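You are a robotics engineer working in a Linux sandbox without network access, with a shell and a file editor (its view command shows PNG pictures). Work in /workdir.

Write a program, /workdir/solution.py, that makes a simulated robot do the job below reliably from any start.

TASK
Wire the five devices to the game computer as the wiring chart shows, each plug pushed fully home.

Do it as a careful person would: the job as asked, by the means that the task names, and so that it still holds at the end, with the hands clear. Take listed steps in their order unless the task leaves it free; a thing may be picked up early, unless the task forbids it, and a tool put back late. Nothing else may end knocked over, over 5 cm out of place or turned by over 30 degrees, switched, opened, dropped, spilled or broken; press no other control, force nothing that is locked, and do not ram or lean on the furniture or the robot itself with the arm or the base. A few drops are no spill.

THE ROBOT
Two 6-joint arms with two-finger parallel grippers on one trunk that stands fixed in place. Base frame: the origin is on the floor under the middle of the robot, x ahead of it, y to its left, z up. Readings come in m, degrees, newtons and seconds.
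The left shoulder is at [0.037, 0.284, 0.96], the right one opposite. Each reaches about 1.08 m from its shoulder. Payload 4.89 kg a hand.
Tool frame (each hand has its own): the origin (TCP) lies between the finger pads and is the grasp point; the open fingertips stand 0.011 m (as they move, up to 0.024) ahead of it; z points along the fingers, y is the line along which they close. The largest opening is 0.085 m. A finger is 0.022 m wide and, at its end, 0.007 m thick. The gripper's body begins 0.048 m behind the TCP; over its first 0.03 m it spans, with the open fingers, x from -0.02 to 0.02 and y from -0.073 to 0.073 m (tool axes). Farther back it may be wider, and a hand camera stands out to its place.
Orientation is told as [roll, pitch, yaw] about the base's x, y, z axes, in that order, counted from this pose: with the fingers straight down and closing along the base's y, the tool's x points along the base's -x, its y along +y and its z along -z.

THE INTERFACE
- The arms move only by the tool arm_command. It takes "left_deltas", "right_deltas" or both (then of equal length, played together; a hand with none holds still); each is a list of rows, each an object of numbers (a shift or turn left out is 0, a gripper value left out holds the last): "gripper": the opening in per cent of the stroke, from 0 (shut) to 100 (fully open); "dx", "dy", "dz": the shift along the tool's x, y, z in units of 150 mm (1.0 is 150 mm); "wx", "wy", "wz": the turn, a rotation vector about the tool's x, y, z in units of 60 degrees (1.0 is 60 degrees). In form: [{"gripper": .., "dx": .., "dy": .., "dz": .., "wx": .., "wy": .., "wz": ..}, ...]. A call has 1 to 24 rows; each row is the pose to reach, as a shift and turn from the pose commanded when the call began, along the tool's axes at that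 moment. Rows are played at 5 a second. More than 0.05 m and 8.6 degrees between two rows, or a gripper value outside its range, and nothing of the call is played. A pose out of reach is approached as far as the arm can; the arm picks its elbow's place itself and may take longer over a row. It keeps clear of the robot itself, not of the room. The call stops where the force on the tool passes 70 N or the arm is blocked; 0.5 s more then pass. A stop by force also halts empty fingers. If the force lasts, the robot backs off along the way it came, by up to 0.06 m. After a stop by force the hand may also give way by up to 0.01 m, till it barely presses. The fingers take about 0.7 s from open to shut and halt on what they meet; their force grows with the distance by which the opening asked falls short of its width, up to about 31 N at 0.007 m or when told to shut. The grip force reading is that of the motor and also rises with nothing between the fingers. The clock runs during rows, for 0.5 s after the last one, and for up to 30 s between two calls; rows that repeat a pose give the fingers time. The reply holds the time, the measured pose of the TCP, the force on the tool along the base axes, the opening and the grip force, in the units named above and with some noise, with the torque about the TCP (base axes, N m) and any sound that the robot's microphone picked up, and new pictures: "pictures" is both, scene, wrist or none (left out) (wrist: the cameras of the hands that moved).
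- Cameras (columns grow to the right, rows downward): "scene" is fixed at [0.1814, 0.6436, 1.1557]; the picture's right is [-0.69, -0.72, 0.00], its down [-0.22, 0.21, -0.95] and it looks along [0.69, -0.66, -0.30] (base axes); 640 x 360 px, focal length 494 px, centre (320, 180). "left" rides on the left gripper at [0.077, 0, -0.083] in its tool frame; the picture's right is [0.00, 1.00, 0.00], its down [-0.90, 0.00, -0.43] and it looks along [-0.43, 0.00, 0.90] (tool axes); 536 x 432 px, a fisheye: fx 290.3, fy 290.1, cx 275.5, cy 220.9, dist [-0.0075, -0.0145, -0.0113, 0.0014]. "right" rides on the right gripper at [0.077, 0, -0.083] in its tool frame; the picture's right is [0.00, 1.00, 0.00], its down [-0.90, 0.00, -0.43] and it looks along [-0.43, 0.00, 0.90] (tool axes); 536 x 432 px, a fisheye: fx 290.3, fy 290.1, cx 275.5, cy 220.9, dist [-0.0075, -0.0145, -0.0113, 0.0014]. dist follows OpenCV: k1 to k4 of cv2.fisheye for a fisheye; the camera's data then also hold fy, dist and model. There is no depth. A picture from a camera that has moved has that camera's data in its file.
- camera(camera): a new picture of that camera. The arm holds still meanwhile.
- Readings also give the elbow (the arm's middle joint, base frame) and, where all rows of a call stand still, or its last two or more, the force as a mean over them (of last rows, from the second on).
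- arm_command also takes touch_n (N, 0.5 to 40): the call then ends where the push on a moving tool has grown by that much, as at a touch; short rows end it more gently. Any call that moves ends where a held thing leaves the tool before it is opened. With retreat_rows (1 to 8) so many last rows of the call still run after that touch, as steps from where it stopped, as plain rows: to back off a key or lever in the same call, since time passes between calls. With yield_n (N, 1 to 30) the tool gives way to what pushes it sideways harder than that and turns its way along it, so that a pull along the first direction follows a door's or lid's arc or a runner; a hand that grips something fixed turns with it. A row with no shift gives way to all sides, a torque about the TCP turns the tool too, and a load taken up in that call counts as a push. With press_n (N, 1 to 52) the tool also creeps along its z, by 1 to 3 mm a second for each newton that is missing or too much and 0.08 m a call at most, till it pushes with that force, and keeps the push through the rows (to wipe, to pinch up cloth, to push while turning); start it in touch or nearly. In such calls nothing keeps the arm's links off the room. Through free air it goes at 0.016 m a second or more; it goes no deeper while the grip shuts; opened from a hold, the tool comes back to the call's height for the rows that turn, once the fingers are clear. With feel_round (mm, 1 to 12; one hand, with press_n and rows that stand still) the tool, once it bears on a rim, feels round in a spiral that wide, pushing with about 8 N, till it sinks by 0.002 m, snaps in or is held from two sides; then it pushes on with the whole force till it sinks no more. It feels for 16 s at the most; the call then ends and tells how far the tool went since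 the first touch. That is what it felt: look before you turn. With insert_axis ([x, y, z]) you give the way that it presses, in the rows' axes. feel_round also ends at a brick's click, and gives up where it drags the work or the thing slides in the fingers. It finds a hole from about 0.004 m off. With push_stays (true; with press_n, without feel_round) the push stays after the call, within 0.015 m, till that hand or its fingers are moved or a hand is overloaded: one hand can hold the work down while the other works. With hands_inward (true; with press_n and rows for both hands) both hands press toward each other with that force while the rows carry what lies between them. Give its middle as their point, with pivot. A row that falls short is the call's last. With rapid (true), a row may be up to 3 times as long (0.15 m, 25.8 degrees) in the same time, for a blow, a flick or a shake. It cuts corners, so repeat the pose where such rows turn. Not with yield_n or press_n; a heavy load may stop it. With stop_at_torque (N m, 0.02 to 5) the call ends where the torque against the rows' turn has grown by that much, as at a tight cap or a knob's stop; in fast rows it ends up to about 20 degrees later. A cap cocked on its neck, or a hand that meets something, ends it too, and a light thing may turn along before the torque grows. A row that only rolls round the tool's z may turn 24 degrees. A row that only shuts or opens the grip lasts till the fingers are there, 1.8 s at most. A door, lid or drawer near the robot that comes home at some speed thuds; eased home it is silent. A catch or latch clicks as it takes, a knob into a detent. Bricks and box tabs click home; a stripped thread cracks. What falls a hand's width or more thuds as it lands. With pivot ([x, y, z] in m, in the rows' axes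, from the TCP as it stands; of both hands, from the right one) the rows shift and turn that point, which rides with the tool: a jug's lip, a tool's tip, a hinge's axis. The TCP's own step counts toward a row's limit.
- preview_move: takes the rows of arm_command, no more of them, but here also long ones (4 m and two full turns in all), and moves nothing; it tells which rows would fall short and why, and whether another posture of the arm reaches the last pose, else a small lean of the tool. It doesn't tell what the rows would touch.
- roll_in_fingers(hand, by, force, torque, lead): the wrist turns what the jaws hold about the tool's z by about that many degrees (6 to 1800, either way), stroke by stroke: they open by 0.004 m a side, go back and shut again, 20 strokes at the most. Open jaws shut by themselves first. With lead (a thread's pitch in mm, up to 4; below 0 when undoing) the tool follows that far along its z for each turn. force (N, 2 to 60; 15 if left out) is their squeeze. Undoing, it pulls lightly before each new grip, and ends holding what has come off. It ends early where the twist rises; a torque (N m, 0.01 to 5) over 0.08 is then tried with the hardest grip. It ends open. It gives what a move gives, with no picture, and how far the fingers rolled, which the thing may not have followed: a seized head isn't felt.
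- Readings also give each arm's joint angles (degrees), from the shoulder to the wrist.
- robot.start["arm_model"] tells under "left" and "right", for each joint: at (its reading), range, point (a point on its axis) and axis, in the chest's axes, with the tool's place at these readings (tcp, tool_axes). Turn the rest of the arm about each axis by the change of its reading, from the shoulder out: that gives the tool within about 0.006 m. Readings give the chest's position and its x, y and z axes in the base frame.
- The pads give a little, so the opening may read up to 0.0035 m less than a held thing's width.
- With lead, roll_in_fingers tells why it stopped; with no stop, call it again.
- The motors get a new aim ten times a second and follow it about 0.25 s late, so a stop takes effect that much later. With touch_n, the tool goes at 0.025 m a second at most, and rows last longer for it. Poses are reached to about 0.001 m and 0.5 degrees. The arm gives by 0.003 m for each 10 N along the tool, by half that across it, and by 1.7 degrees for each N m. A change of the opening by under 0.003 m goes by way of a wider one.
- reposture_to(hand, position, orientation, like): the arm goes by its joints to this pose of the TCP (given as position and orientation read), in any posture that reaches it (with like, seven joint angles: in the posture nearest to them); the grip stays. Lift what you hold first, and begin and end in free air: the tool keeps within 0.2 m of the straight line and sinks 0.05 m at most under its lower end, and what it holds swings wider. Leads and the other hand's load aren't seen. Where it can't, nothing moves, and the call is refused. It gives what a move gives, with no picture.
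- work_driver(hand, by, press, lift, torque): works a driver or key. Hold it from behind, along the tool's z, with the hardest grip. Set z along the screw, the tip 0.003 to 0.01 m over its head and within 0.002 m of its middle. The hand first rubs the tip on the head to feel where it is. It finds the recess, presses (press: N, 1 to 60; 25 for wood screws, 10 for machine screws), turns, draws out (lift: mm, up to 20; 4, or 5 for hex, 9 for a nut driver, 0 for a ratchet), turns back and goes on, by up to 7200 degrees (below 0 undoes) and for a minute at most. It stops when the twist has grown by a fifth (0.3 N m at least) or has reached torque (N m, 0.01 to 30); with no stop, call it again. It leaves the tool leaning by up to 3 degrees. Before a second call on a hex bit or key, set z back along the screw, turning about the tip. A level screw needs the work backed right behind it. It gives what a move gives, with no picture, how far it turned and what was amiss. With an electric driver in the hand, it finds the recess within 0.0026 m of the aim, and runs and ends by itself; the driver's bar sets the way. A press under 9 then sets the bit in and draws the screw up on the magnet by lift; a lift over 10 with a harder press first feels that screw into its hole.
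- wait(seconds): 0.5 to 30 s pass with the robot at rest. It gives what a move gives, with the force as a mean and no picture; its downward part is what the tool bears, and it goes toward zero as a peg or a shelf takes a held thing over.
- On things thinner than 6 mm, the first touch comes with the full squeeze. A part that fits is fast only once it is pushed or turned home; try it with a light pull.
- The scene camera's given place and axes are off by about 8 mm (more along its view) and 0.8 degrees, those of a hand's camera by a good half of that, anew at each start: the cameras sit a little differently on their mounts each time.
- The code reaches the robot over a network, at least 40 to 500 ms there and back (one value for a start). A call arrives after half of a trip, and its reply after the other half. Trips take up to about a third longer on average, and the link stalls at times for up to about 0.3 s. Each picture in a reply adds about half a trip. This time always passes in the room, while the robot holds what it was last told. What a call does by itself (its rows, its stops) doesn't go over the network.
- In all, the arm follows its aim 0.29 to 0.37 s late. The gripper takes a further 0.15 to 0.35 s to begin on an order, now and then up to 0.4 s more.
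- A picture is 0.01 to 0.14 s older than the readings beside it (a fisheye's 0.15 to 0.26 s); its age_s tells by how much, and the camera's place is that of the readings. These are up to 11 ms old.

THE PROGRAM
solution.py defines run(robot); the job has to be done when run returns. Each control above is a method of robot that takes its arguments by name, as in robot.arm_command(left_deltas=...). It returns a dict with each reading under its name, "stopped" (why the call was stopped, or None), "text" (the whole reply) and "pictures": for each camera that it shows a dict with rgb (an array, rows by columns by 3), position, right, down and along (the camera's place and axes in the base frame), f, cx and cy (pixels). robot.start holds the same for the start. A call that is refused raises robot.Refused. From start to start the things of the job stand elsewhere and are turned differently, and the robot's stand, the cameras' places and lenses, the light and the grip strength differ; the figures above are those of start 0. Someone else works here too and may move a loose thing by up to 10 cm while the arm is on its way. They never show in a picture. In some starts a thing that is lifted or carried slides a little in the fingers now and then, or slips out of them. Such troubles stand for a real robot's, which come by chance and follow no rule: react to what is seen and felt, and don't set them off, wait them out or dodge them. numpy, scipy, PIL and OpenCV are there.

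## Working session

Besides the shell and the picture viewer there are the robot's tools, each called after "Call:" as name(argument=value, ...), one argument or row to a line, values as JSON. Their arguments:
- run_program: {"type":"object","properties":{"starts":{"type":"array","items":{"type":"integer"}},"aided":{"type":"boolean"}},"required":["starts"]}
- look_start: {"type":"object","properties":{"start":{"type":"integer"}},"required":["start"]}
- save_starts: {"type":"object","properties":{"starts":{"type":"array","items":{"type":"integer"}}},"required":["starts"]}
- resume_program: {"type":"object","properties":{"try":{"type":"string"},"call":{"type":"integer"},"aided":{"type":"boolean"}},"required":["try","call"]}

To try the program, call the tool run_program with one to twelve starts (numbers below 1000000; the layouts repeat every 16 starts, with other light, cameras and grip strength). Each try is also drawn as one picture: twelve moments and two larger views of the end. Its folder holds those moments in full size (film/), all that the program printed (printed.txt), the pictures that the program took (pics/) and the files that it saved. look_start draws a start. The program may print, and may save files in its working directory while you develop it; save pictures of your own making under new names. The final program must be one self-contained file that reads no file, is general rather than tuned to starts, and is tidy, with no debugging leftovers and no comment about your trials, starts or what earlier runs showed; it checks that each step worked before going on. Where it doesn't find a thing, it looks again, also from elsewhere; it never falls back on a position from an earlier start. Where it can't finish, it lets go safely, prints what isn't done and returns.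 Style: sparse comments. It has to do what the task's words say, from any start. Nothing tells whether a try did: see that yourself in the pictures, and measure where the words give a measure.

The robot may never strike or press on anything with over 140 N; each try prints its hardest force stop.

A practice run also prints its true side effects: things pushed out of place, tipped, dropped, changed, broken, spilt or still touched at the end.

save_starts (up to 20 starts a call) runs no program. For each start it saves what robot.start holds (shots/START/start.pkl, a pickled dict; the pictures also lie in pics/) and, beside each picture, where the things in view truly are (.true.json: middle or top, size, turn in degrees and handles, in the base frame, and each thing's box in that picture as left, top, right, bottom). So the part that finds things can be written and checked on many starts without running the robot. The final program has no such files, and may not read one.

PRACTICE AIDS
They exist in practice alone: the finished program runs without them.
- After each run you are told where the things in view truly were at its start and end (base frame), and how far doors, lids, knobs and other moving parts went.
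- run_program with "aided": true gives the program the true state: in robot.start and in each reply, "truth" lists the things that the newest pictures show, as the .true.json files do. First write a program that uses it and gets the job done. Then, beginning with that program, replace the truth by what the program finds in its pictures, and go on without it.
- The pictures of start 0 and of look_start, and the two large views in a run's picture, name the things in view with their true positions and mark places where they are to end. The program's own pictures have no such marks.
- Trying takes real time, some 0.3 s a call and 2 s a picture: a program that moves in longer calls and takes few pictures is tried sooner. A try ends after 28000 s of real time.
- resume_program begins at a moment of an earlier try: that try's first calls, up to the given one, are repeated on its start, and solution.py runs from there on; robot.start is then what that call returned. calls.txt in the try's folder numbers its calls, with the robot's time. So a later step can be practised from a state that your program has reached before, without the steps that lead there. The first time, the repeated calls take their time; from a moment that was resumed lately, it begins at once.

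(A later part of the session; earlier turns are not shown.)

View /workdir/v/sc0.png

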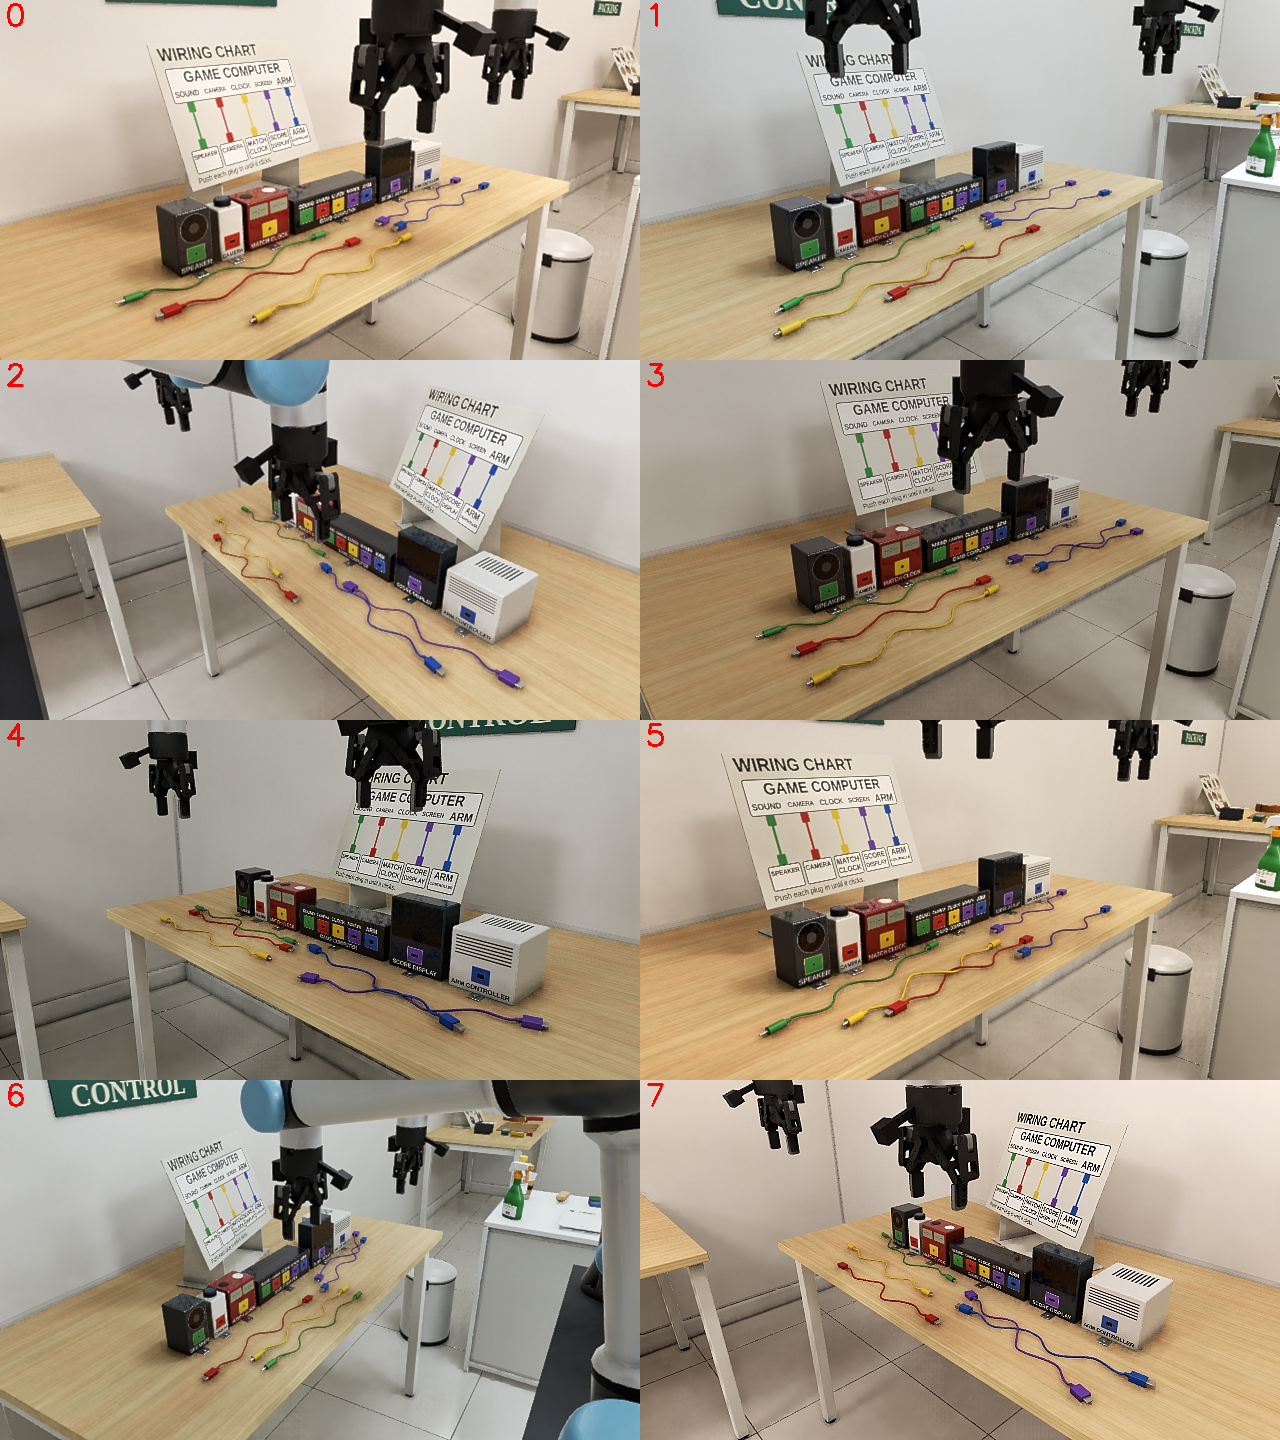

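View /workdir/v/s0.png

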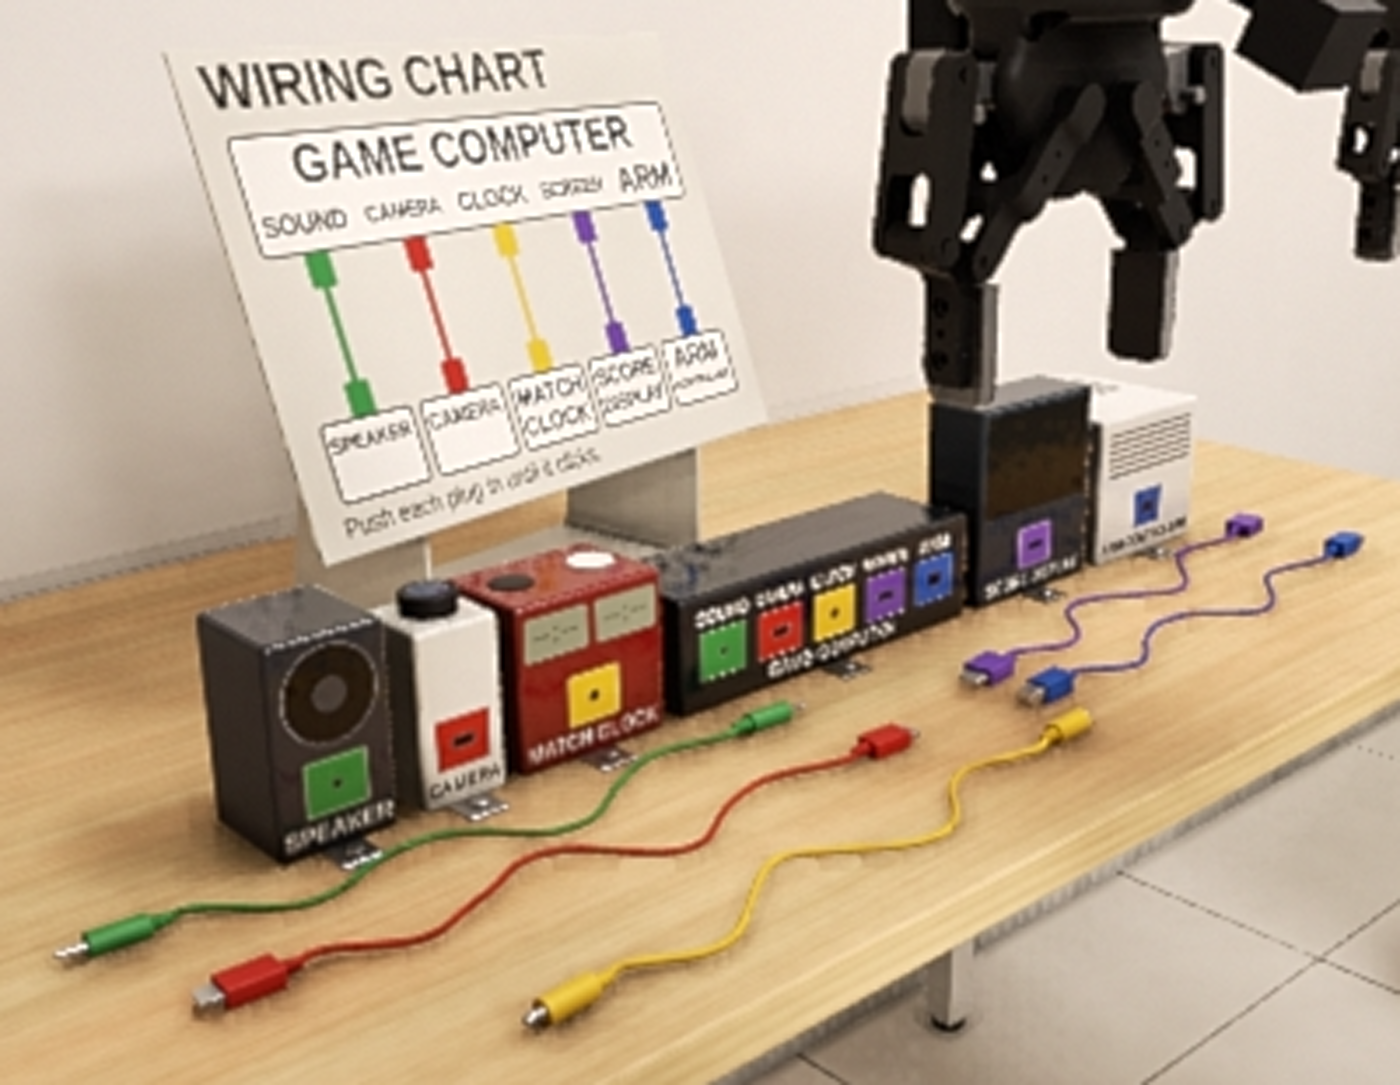

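View /workdir/v/sc1.png

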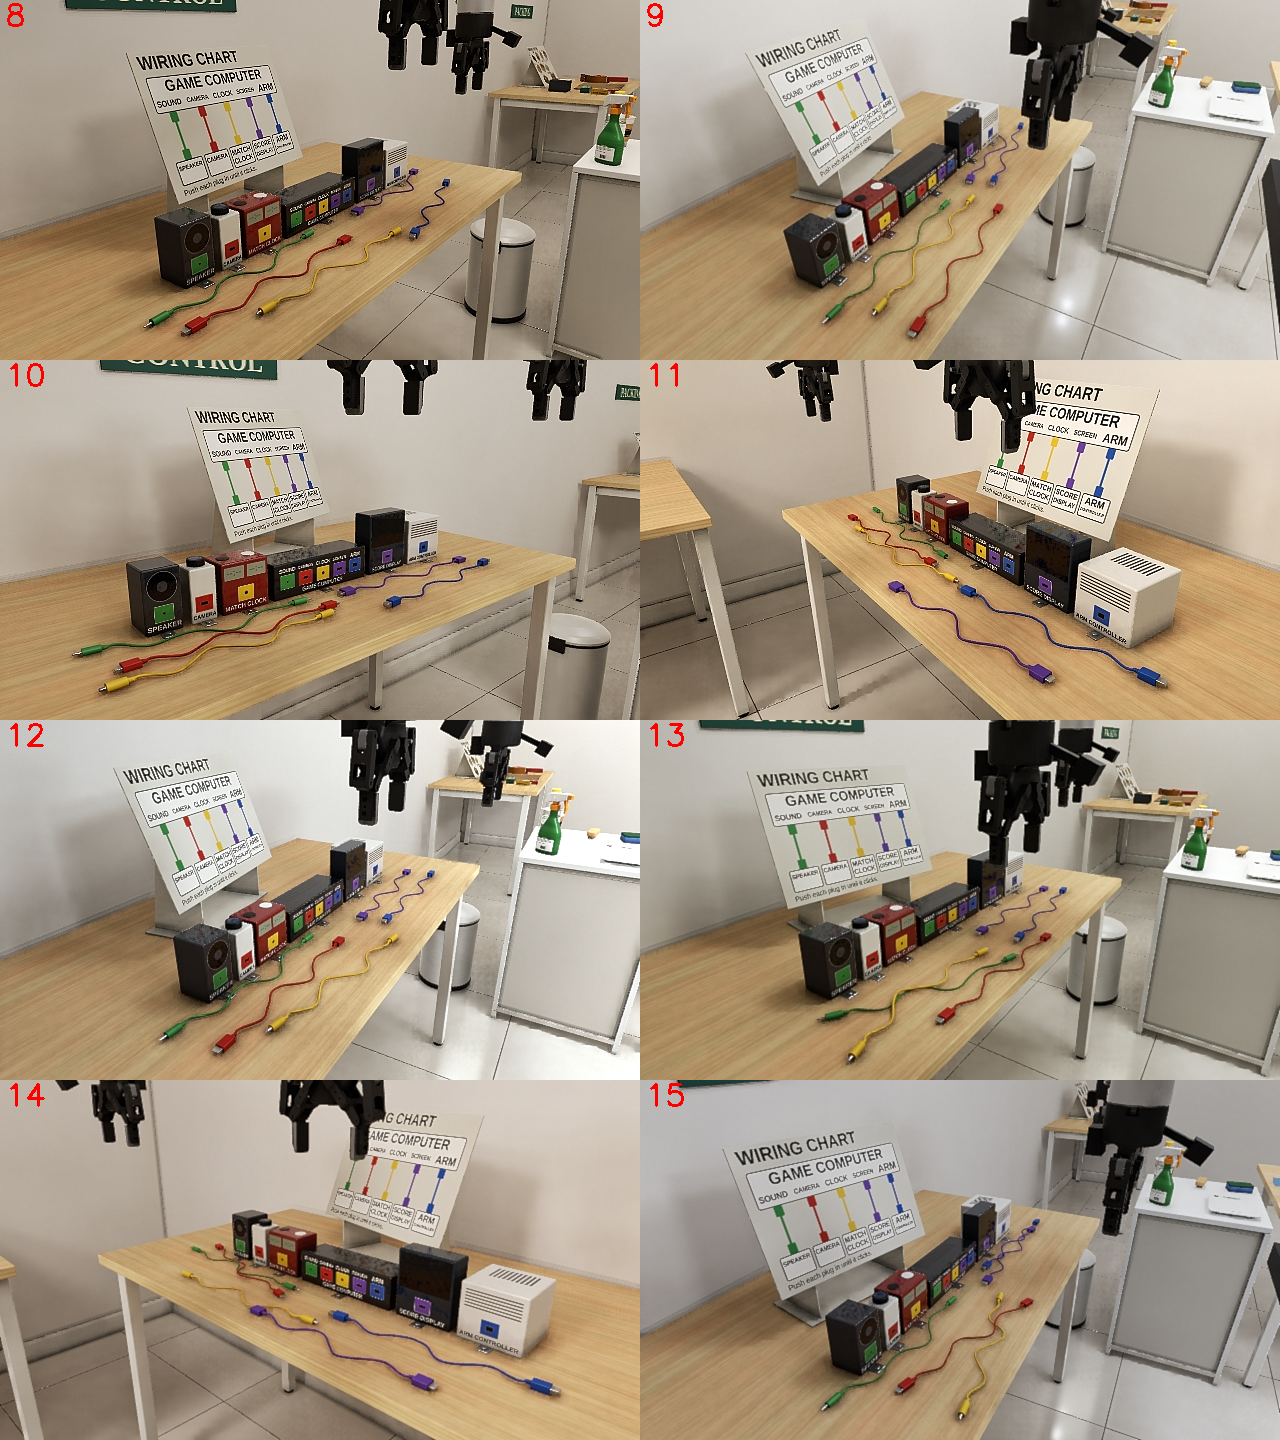

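```bash
cd /workdir; cat > solution.py <<'E'
import numpy as np, pickle, time
from scipy.spatial.transform import Rotation as Rot
R0=np.diag([-1.,1,-1])
def rot(rpy): return Rot.from_euler('xyz',rpy,degrees=True).as_matrix()@R0
def lean(yaw,tilt): return rot([0,-tilt,yaw])
class B:
    def __init__(s,robot): s.r=robot; s.st=dict(robot.start); s.log=[]
    def pose(s,h): return np.array(s.st[h+'_position']),rot(s.st[h+'_orientation'])
    def upd(s,r):
        s.st.update(r); s.log.append(dict(r)); return r
    def move(s,h,p,R,g=None,pic=False,**kw):
        p0,Ra=s.pose(h)
        d=Ra.T@(np.array(p)-p0); w=Rot.from_matrix(Ra.T@R).as_rotvec(degrees=True)
        n=int(max(np.linalg.norm(d)/0.045,np.linalg.norm(w)/8,0))+1
        rows=[]
        for i in range(1,n+1):
            a=i/n
            row=dict(zip(['dx','dy','dz','wx','wy','wz'],map(float,list(d*a/.15)+list(w*a/60))))
            if g is not None: row['gripper']=g
            rows.append(row)
        rows.append(rows[-1])
        t=time.time()
        r=s.upd(s.r.arm_command(**{h+'_deltas':rows},pictures='wrist' if pic else 'none',**kw))
        p1,R1=s.pose(h)
        print(h,n,'t',r['time'],'real %.1f'%(time.time()-t),'err',np.round((p1-p)*1000,1),np.round(Rot.from_matrix(R1@R.T).as_rotvec(degrees=True),2),r['stopped'],r[h+'_joint angles'])
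        return r
def run(robot):
    b=B(robot)
    r=b.move('left',[0.72,0.2,0.95],lean(0,15),pic=True); print(r['text'])
    b.move('right',[0.72,-0.25,0.95],lean(0,15),pic=True)
    for y in [0.30,0.2]:
        b.move('left',[0.85,y,0.80],lean(0,25),pic=True)
    b.move('left',[0.85,0.05,0.80],lean(0,25),pic=True)
    b.move('left',[0.84,0.03,0.80],lean(-30,25),pic=True)
    b.move('left',[0.80,0.1,0.88],lean(-30,25))
    b.move('left',[0.80,0.03,0.79],lean(-90,20),pic=True)
    b.move('left',[0.78,0.0,0.79],lean(0,0),pic=True)
    b.move('left',[0.72,0.28,0.79],lean(0,0),pic=True)
    b.move('left',[0.85,0.38,0.79],lean(0,0),pic=True)
    for y in [-0.3,-0.2,-0.06]:
        b.move('right',[0.85,y,0.80],lean(0,25),pic=True)
    b.move('right',[0.80,-0.12,0.79],lean(0,0),pic=True)
    b.move('right',[0.80,-0.14,0.79],lean(90,20),pic=True)
    b.move('right',[0.79,-0.08,0.79],lean(0,20),g=15,pic=True)
    r=b.move('right',[0.72,-0.25,0.95],lean(0,15))
    r=b.upd(robot.camera(camera='right')); print(r.keys(),r['text'])
    pickle.dump(b.log,open('log.pkl','wb'))
E
```

```text
(no output)
```

Call:
run_program(
  starts=[0],
  aided=true,
)

```text
start 0: the program ran to its end; ended at 40 s after 19 calls; force stops 0; side effects: none; picture: runs/003_start0/film.png
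truly, at the start (base frame, m): green lead middle [0.854, 0.208, 0.743]; green plug middle [0.852, 0.021, 0.746], turned 176.0 degrees; green plug middle [0.877, 0.396, 0.746], turned -4.0 degrees; red lead middle [0.794, 0.183, 0.743]; red plug middle [0.784, -0.002, 0.745], turned 177.0 degrees; red plug middle [0.803, 0.369, 0.745], turned -3.0 degrees; yellow lead middle [0.712, 0.095, 0.743]; yellow plug middle [0.725, -0.09, 0.746], turned -176.0 degrees; yellow plug middle [0.699, 0.28, 0.746], turned 4.0 degrees; purple lead middle [0.838, -0.31, 0.743]; purple plug middle [0.812, -0.126, 0.746], turned 8.0 degrees; purple plug middle [0.864, -0.494, 0.746], turned -172.0 degrees; blue lead middle [0.777, -0.316, 0.743]; blue plug middle [0.768, -0.128, 0.747], turned 3.0 degrees; blue plug middle [0.785, -0.503, 0.747], turned -177.0 degrees
truly, at the end (base frame, m): green lead middle [0.854, 0.208, 0.743]; green plug middle [0.852, 0.021, 0.746], turned 176.0 degrees; green plug middle [0.877, 0.396, 0.746], turned -4.0 degrees; red lead middle [0.794, 0.183, 0.743]; red plug middle [0.784, -0.002, 0.745], turned 177.0 degrees; red plug middle [0.803, 0.369, 0.745], turned -3.0 degrees; yellow lead middle [0.712, 0.095, 0.743]; yellow plug middle [0.725, -0.09, 0.746], turned -176.0 degrees; yellow plug middle [0.699, 0.28, 0.746], turned 4.0 degrees; purple lead middle [0.838, -0.31, 0.743]; purple plug middle [0.812, -0.126, 0.746], turned 8.0 degrees; purple plug middle [0.864, -0.494, 0.746], turned -172.0 degrees; blue lead middle [0.777, -0.316, 0.743]; blue plug middle [0.768, -0.128, 0.747], turned 3.0 degrees; blue plug middle [0.785, -0.503, 0.747], turned -177.0 degrees
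t_joint angles: [8.1, 24.9, 0.0, 93.3, 133.0, 92.1, 7.8]
left_elbow: [0.236, 0.3877, 1.3438]
right_position: [0.6202, -0.2356, 1.0218]
right_orientation: [0.0, 0.0, 0.0]
right_force: [0.3, -0.1, -0.2]
right_torque: [0.01, 0.02, -0.02]
right_grip_width: 0.085
right_grip_force: 0.1
right_joint angles: [5.1, 13.3, 0.0, 92.9, 106.3, 90.0, 5.1]
right_elbow: [0.1594, -0.407, 1.3749]
left joints allow a turn about the tool's z of: [180.0, -160.0]
chest position: [-0.0, -0.0002, 0.9601]
chest axes: [[1.0, -0.0001, 0.0001], [0.0001, 1.0, 0.0], [-0.0001, 0.0, 1.0]]
right 3 t 3.6 real 3.4 err [-0.8  0.1 -2. ] [-0.1   0.   -0.03] None [3.5, 23.4, 0.0, 96.3, 134.6, 91.0, 3.4]
left 5 t 5.7 real 3.1 err [ 0.4  0.5 -1.1] [-0.18  0.2   0.02] None [-1.3, 47.3, 0.0, 86.5, 158.6, 89.3, -1.1]
left 3 t 7.3 real 3.7 err [-0.5 -2.1 -1.1] [ 0.18 -0.2  -0.02] None [7.3, 49.7, 0.0, 81.6, 156.4, 93.3, 6.5]
left 4 t 9.3 real 4.1 err [ 0.3  1.  -0.5] [ 0.18 -0.2  -0.02] None [18.4, 56.0, 0.0, 68.0, 148.1, 97.9, 16.7]
left 4 t 11.2 real 3.8 err [0.1 1.4 0.9] [0.1  0.17 0.1 ] None [16.0, 54.7, 0.0, 70.5, 149.4, 84.2, -12.7]
left 3 t 12.9 real 1.4 err [-0.7 -0.5 -1.9] [-0.49  0.05  0.09] None [11.4, 40.9, 0.0, 84.1, 148.9, 81.9, -16.7]
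left 8 t 15.5 real 3.5 err [-0.2  0.6  1. ] [ 0.2 -0.  -0.1] None [12.9, 55.1, 0.0, 64.3, 124.0, 70.7, -76.4]
left 12 t 18.9 real 5.8 err [ 0.7 -0.4 -0.3] [-0.1  0.   0. ] None [21.0, 58.4, 0.0, 54.4, 112.8, 89.9, 21.0]
left 7 t 21.4 real 4.3 err [ 1.1 -0.2 -0.7] [-0.2  0.   0. ] None [0.5, 39.0, 0.0, 92.3, 131.3, 89.8, 0.4]
left 4 t 23.2 real 3.4 err [0.4 2.1 0.5] [ 0.2 -0.1 -0.1] None [-7.0, 52.2, 0.0, 66.5, 118.8, 90.2, -7.1]
right 5 t 25.3 real 3.3 err [-1.3  1.5  1.3] [ 0.18  0.1  -0.02] None [-1.1, 47.0, 0.0, 86.8, 158.7, 89.4, -0.9]
right 3 t 26.9 real 3.5 err [ 1.6 -0.5  1. ] [ 0.18  0.1  -0.02] None [6.9, 49.6, 0.0, 81.3, 155.7, 92.8, 6.4]
right 4 t 28.8 real 3.1 err [1.2 0.1 0.1] [-0.09 -0.1  -0.04] None [17.7, 55.6, 0.0, 68.8, 148.5, 97.5, 16.1]
right 4 t 30.7 real 3.2 err [-0.9 -0.5  1.3] [-0.2  0.1  0.1] None [12.4, 53.0, 0.0, 64.6, 117.5, 90.1, 12.3]
right 12 t 34.1 real 6.0 err [ 0.5 -0.6 -3.2] [ 0.1  -0.09  0.17] None [4.8, 50.7, 0.0, 73.2, 125.7, 70.0, -85.0]
right 12 t 37.6 real 4.2 err [-0.9  0.1  0.7] [-0.   0.  -0.3] None [17.2, 49.4, 0.0, 80.4, 148.9, 95.9, 16.5]
right 6 t 39.9 real 1.8 err [-2.  -1.6 -2.4] [0.1  0.   0.03] None [3.2, 23.2, 0.0, 96.7, 134.8, 90.7, 3.1]
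dict_keys(['stopped', 'text', 'taken', 'truth', 'pictures']) taken
```

```bash
cd /workdir; ls runs/003_start0 runs/003_start0/pics | head -80; head -30 runs/003_start0/printed.txt; cat > mont.py <<'E'
import sys,cv2,numpy as np
def mont(fs,out,cols=3,scale=1,crop=None):
    ims=[]
    for f in fs:
        im=cv2.imread(f) if isinstance(f,str) else f
        if crop: im=im[crop[1]:crop[3],crop[0]:crop[2]]
        im=cv2.resize(im,None,fx=scale,fy=scale,interpolation=cv2.INTER_CUBIC if scale>1 else cv2.INTER_AREA)
        if isinstance(f,str): cv2.putText(im,f.split('/')[-1][:-4],(5,15),0,.5,(0,0,255),1)
        ims.append(im)
    h=max(i.shape[0] for i in ims);w=max(i.shape[1] for i in ims)
    ims=[cv2.copyMakeBorder(i,0,h-i.shape[0],0,w-i.shape[1],0) for i in ims]
    while len(ims)%cols: ims.append(0*ims[0])
    cv2.imwrite(out,np.vstack([np.hstack(ims[i:i+cols]) for i in range(0,len(ims),cols)]))
if __name__=='__main__':
    mont(sys.argv[4:],sys.argv[1],int(sys.argv[2]),float(sys.argv[3]))
E
F=$(ls runs/003_start0/pics/*.png | grep -v 000_); python3 mont.py v/a.png 3 1 $(echo "$F" | head -9);  python3 mont.py v/b.png 3 1 $(echo "$F" | tail -n +10)
```

```text
runs/003_start0:
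calls.txt
film
film.png
log.pkl
pics
printed.txt
solution.py

runs/003_start0/pics:
000_left.json
000_left.png
000_right.json
000_right.png
000_scene.json
000_scene.png
001_left.json
001_left.png
002_right.json
002_right.png
003_left.json
003_left.png
005_left.json
005_left.png
006_left.json
006_left.png
007_left.json
007_left.png
010_left.json
010_left.png
011_left.json
011_left.png
013_left.json
013_left.png
014_left.json
014_left.png
015_right.json
015_right.png
017_right.json
017_right.png
018_right.json
018_right.png
019_right.json
019_right.png
021_right.json
021_right.png
022_right.json
022_right.png
025_right.json
025_right.png
left 5 t 2.0 real 4.1 err [-1.1  0.1  2. ] [0. 0. 0.] None [8.1, 24.9, 0.0, 93.3, 133.0, 92.1, 7.8]
time: 2.0
left_position: [0.7189, 0.2001, 0.952]
left_orientation: [0.0, -15.0, 0.0]
left_force: [0.1, -0.2, 0.4]
left_torque: [0.01, 0.0, -0.01]
left_grip_width: 0.0852
left_grip_force: 0.1
left_joint angles: [8.1, 24.9, 0.0, 93.3, 133.0, 92.1, 7.8]
left_elbow: [0.236, 0.3877, 1.3438]
right_position: [0.6202, -0.2356, 1.0218]
right_orientation: [0.0, 0.0, 0.0]
right_force: [0.3, -0.1, -0.2]
right_torque: [0.01, 0.02, -0.02]
right_grip_width: 0.085
right_grip_force: 0.1
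right_joint angles: [5.1, 13.3, 0.0, 92.9, 106.3, 90.0, 5.1]
right_elbow: [0.1594, -0.407, 1.3749]
left joints allow a turn about the tool's z of: [180.0, -160.0]
chest position: [-0.0, -0.0002, 0.9601]
chest axes: [[1.0, -0.0001, 0.0001], [0.0001, 1.0, 0.0], [-0.0001, 0.0, 1.0]]
right 3 t 3.6 real 3.4 err [-0.8  0.1 -2. ] [-0.1   0.   -0.03] None [3.5, 23.4, 0.0, 96.3, 134.6, 91.0, 3.4]
left 5 t 5.7 real 3.1 err [ 0.4  0.5 -1.1] [-0.18  0.2   0.02] None [-1.3, 47.3, 0.0, 86.5, 158.6, 89.3, -1.1]
left 3 t 7.3 real 3.7 err [-0.5 -2.1 -1.1] [ 0.18 -0.2  -0.02] None [7.3, 49.7, 0.0, 81.6, 156.4, 93.3, 6.5]
left 4 t 9.3 real 4.1 err [ 0.3  1.  -0.5] [ 0.18 -0.2  -0.02] None [18.4, 56.0, 0.0, 68.0, 148.1, 97.9, 16.7]
left 4 t 11.2 real 3.8 err [0.1 1.4 0.9] [0.1  0.17 0.1 ] None [16.0, 54.7, 0.0, 70.5, 149.4, 84.2, -12.7]
left 3 t 12.9 real 1.4 err [-0.7 -0.5 -1.9] [-0.49  0.05  0.09] None [11.4, 40.9, 0.0, 84.1, 148.9, 81.9, -16.7]
left 8 t 15.5 real 3.5 err [-0.2  0.6  1. ] [ 0.2 -0.  -0.1] None [12.9, 55.1, 0.0, 64.3, 124.0, 70.7, -76.4]
left 12 t 18.9 real 5.8 err [ 0.7 -0.4 -0.3] [-0.1  0.   0. ] None [21.0, 58.4, 0.0, 54.4, 112.8, 89.9, 21.0]
left 7 t 21.4 real 4.3 err [ 1.1 -0.2 -0.7] [-0.2  0.   0. ] None [0.5, 39.0, 0.0, 92.3, 131.3, 89.8, 0.4]
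```

View /workdir/v/a.png

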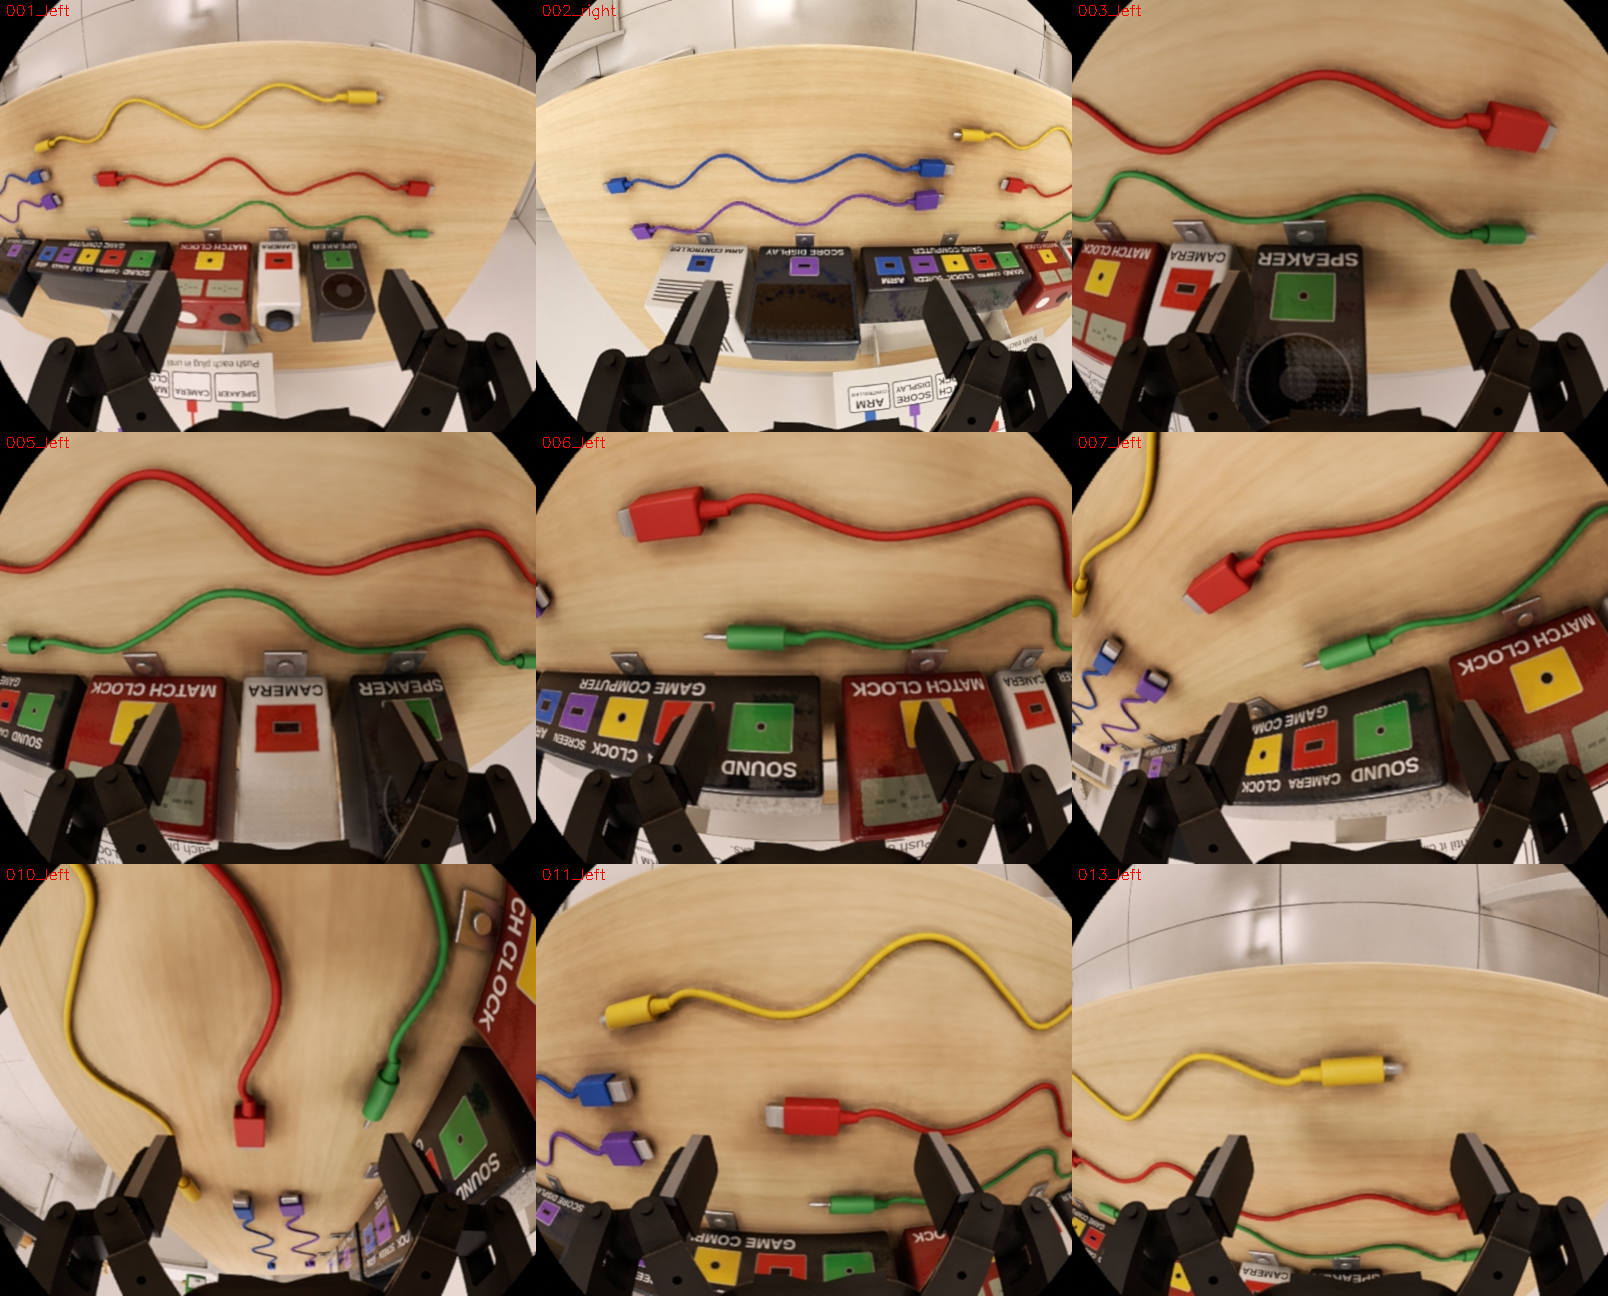

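View /workdir/v/b.png

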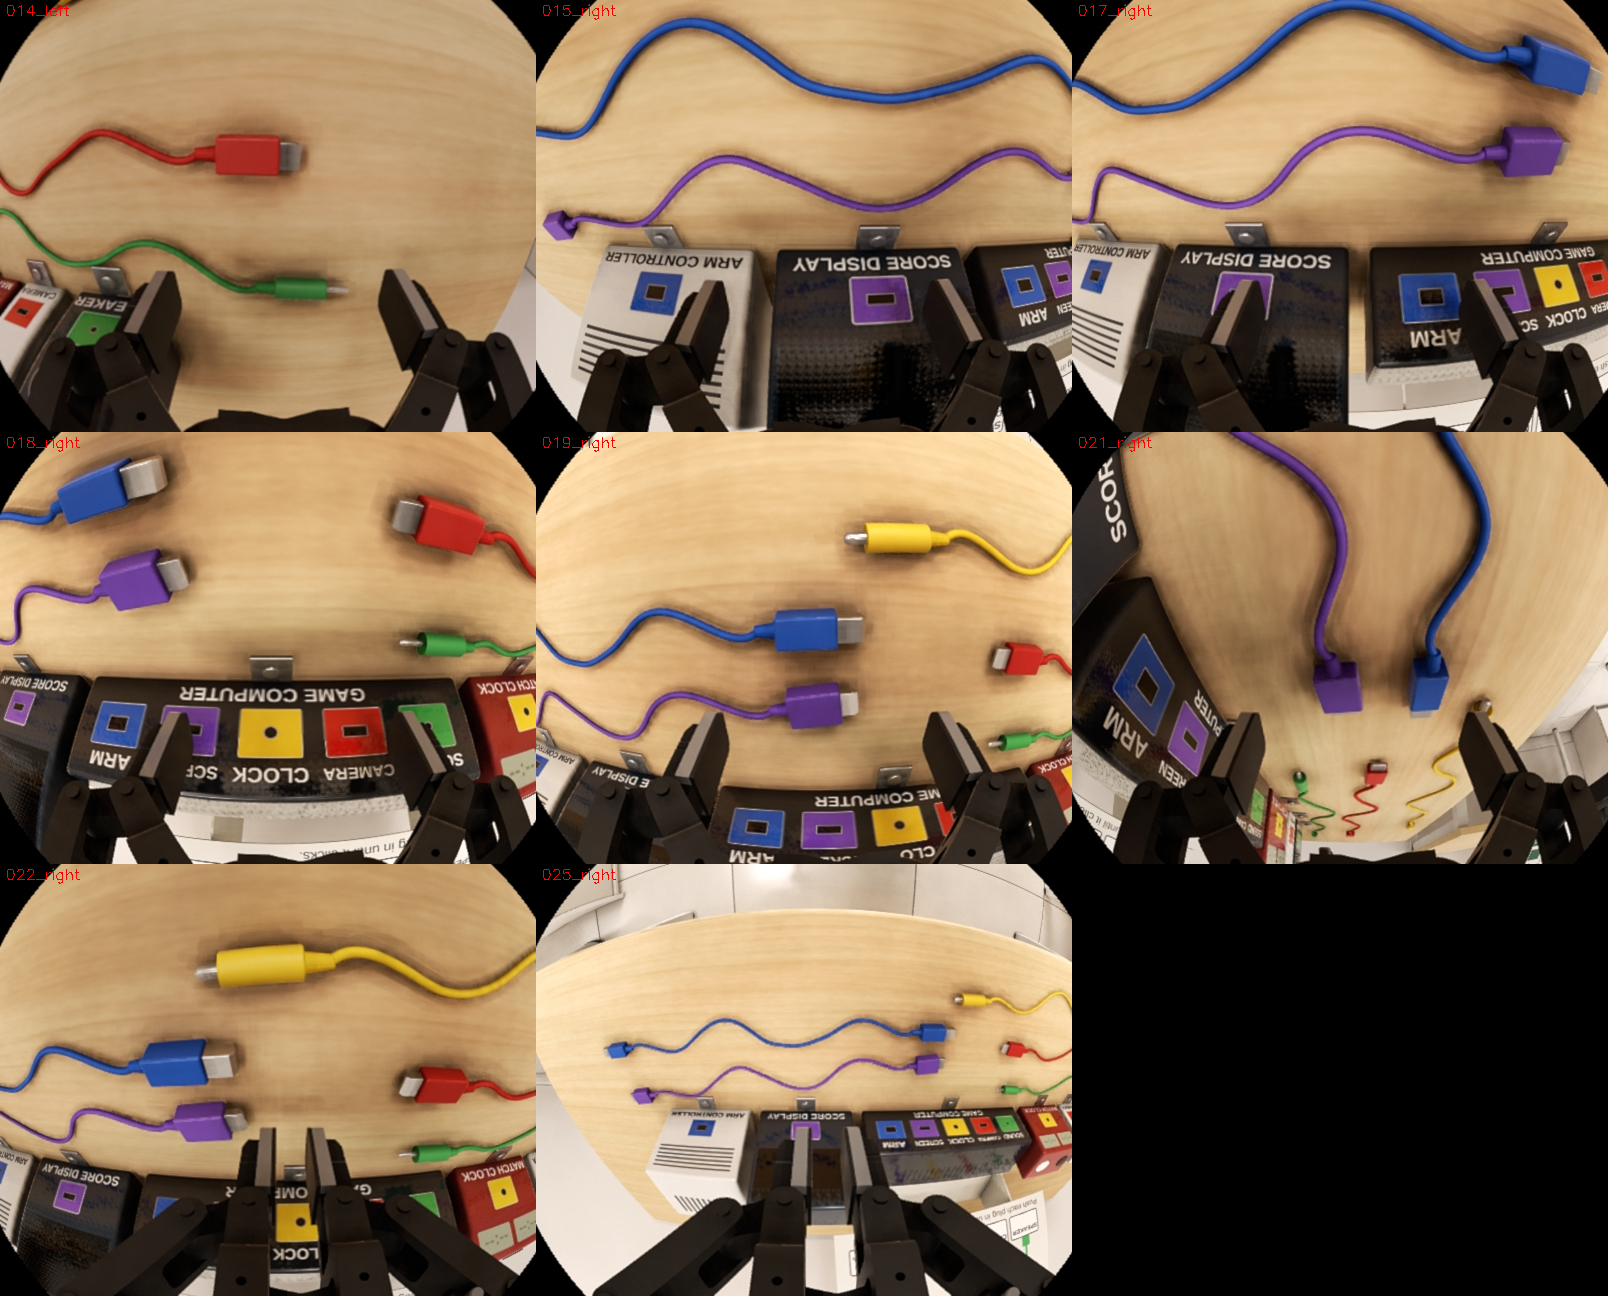

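```bash
cd /workdir; python3 - <<'E'
import cv2,numpy as np
from mont import mont
P='runs/003_start0/pics/'
def c(f,x,y,w=130,h=90): return cv2.imread(P+f+'.png')[y-h//2:y+h//2,x-w//2:x+w//2]
mont([c('018_right',270,298),c('018_right',355,298),c('018_right',115,292),c('015_right',345,298),c('006_left',225,295),c('005_left',287,295),
c('014_left',250,155),c('022_right',262,103),c('019_right',272,197),c('019_right',275,272),c('006_left',222,205),c('018_right',120,55)],'v/a.png',3,4)
E
cat runs/003_start0/calls.txt | cut -c1-200 | head
```

```text
1 2.0 s arm_command
2 3.6 s arm_command
3 5.7 s arm_command
4 7.3 s arm_command
5 9.3 s arm_command
6 11.2 s arm_command
7 12.9 s arm_command
8 15.5 s arm_command
9 18.9 s arm_command
10 21.4 s arm_command
```

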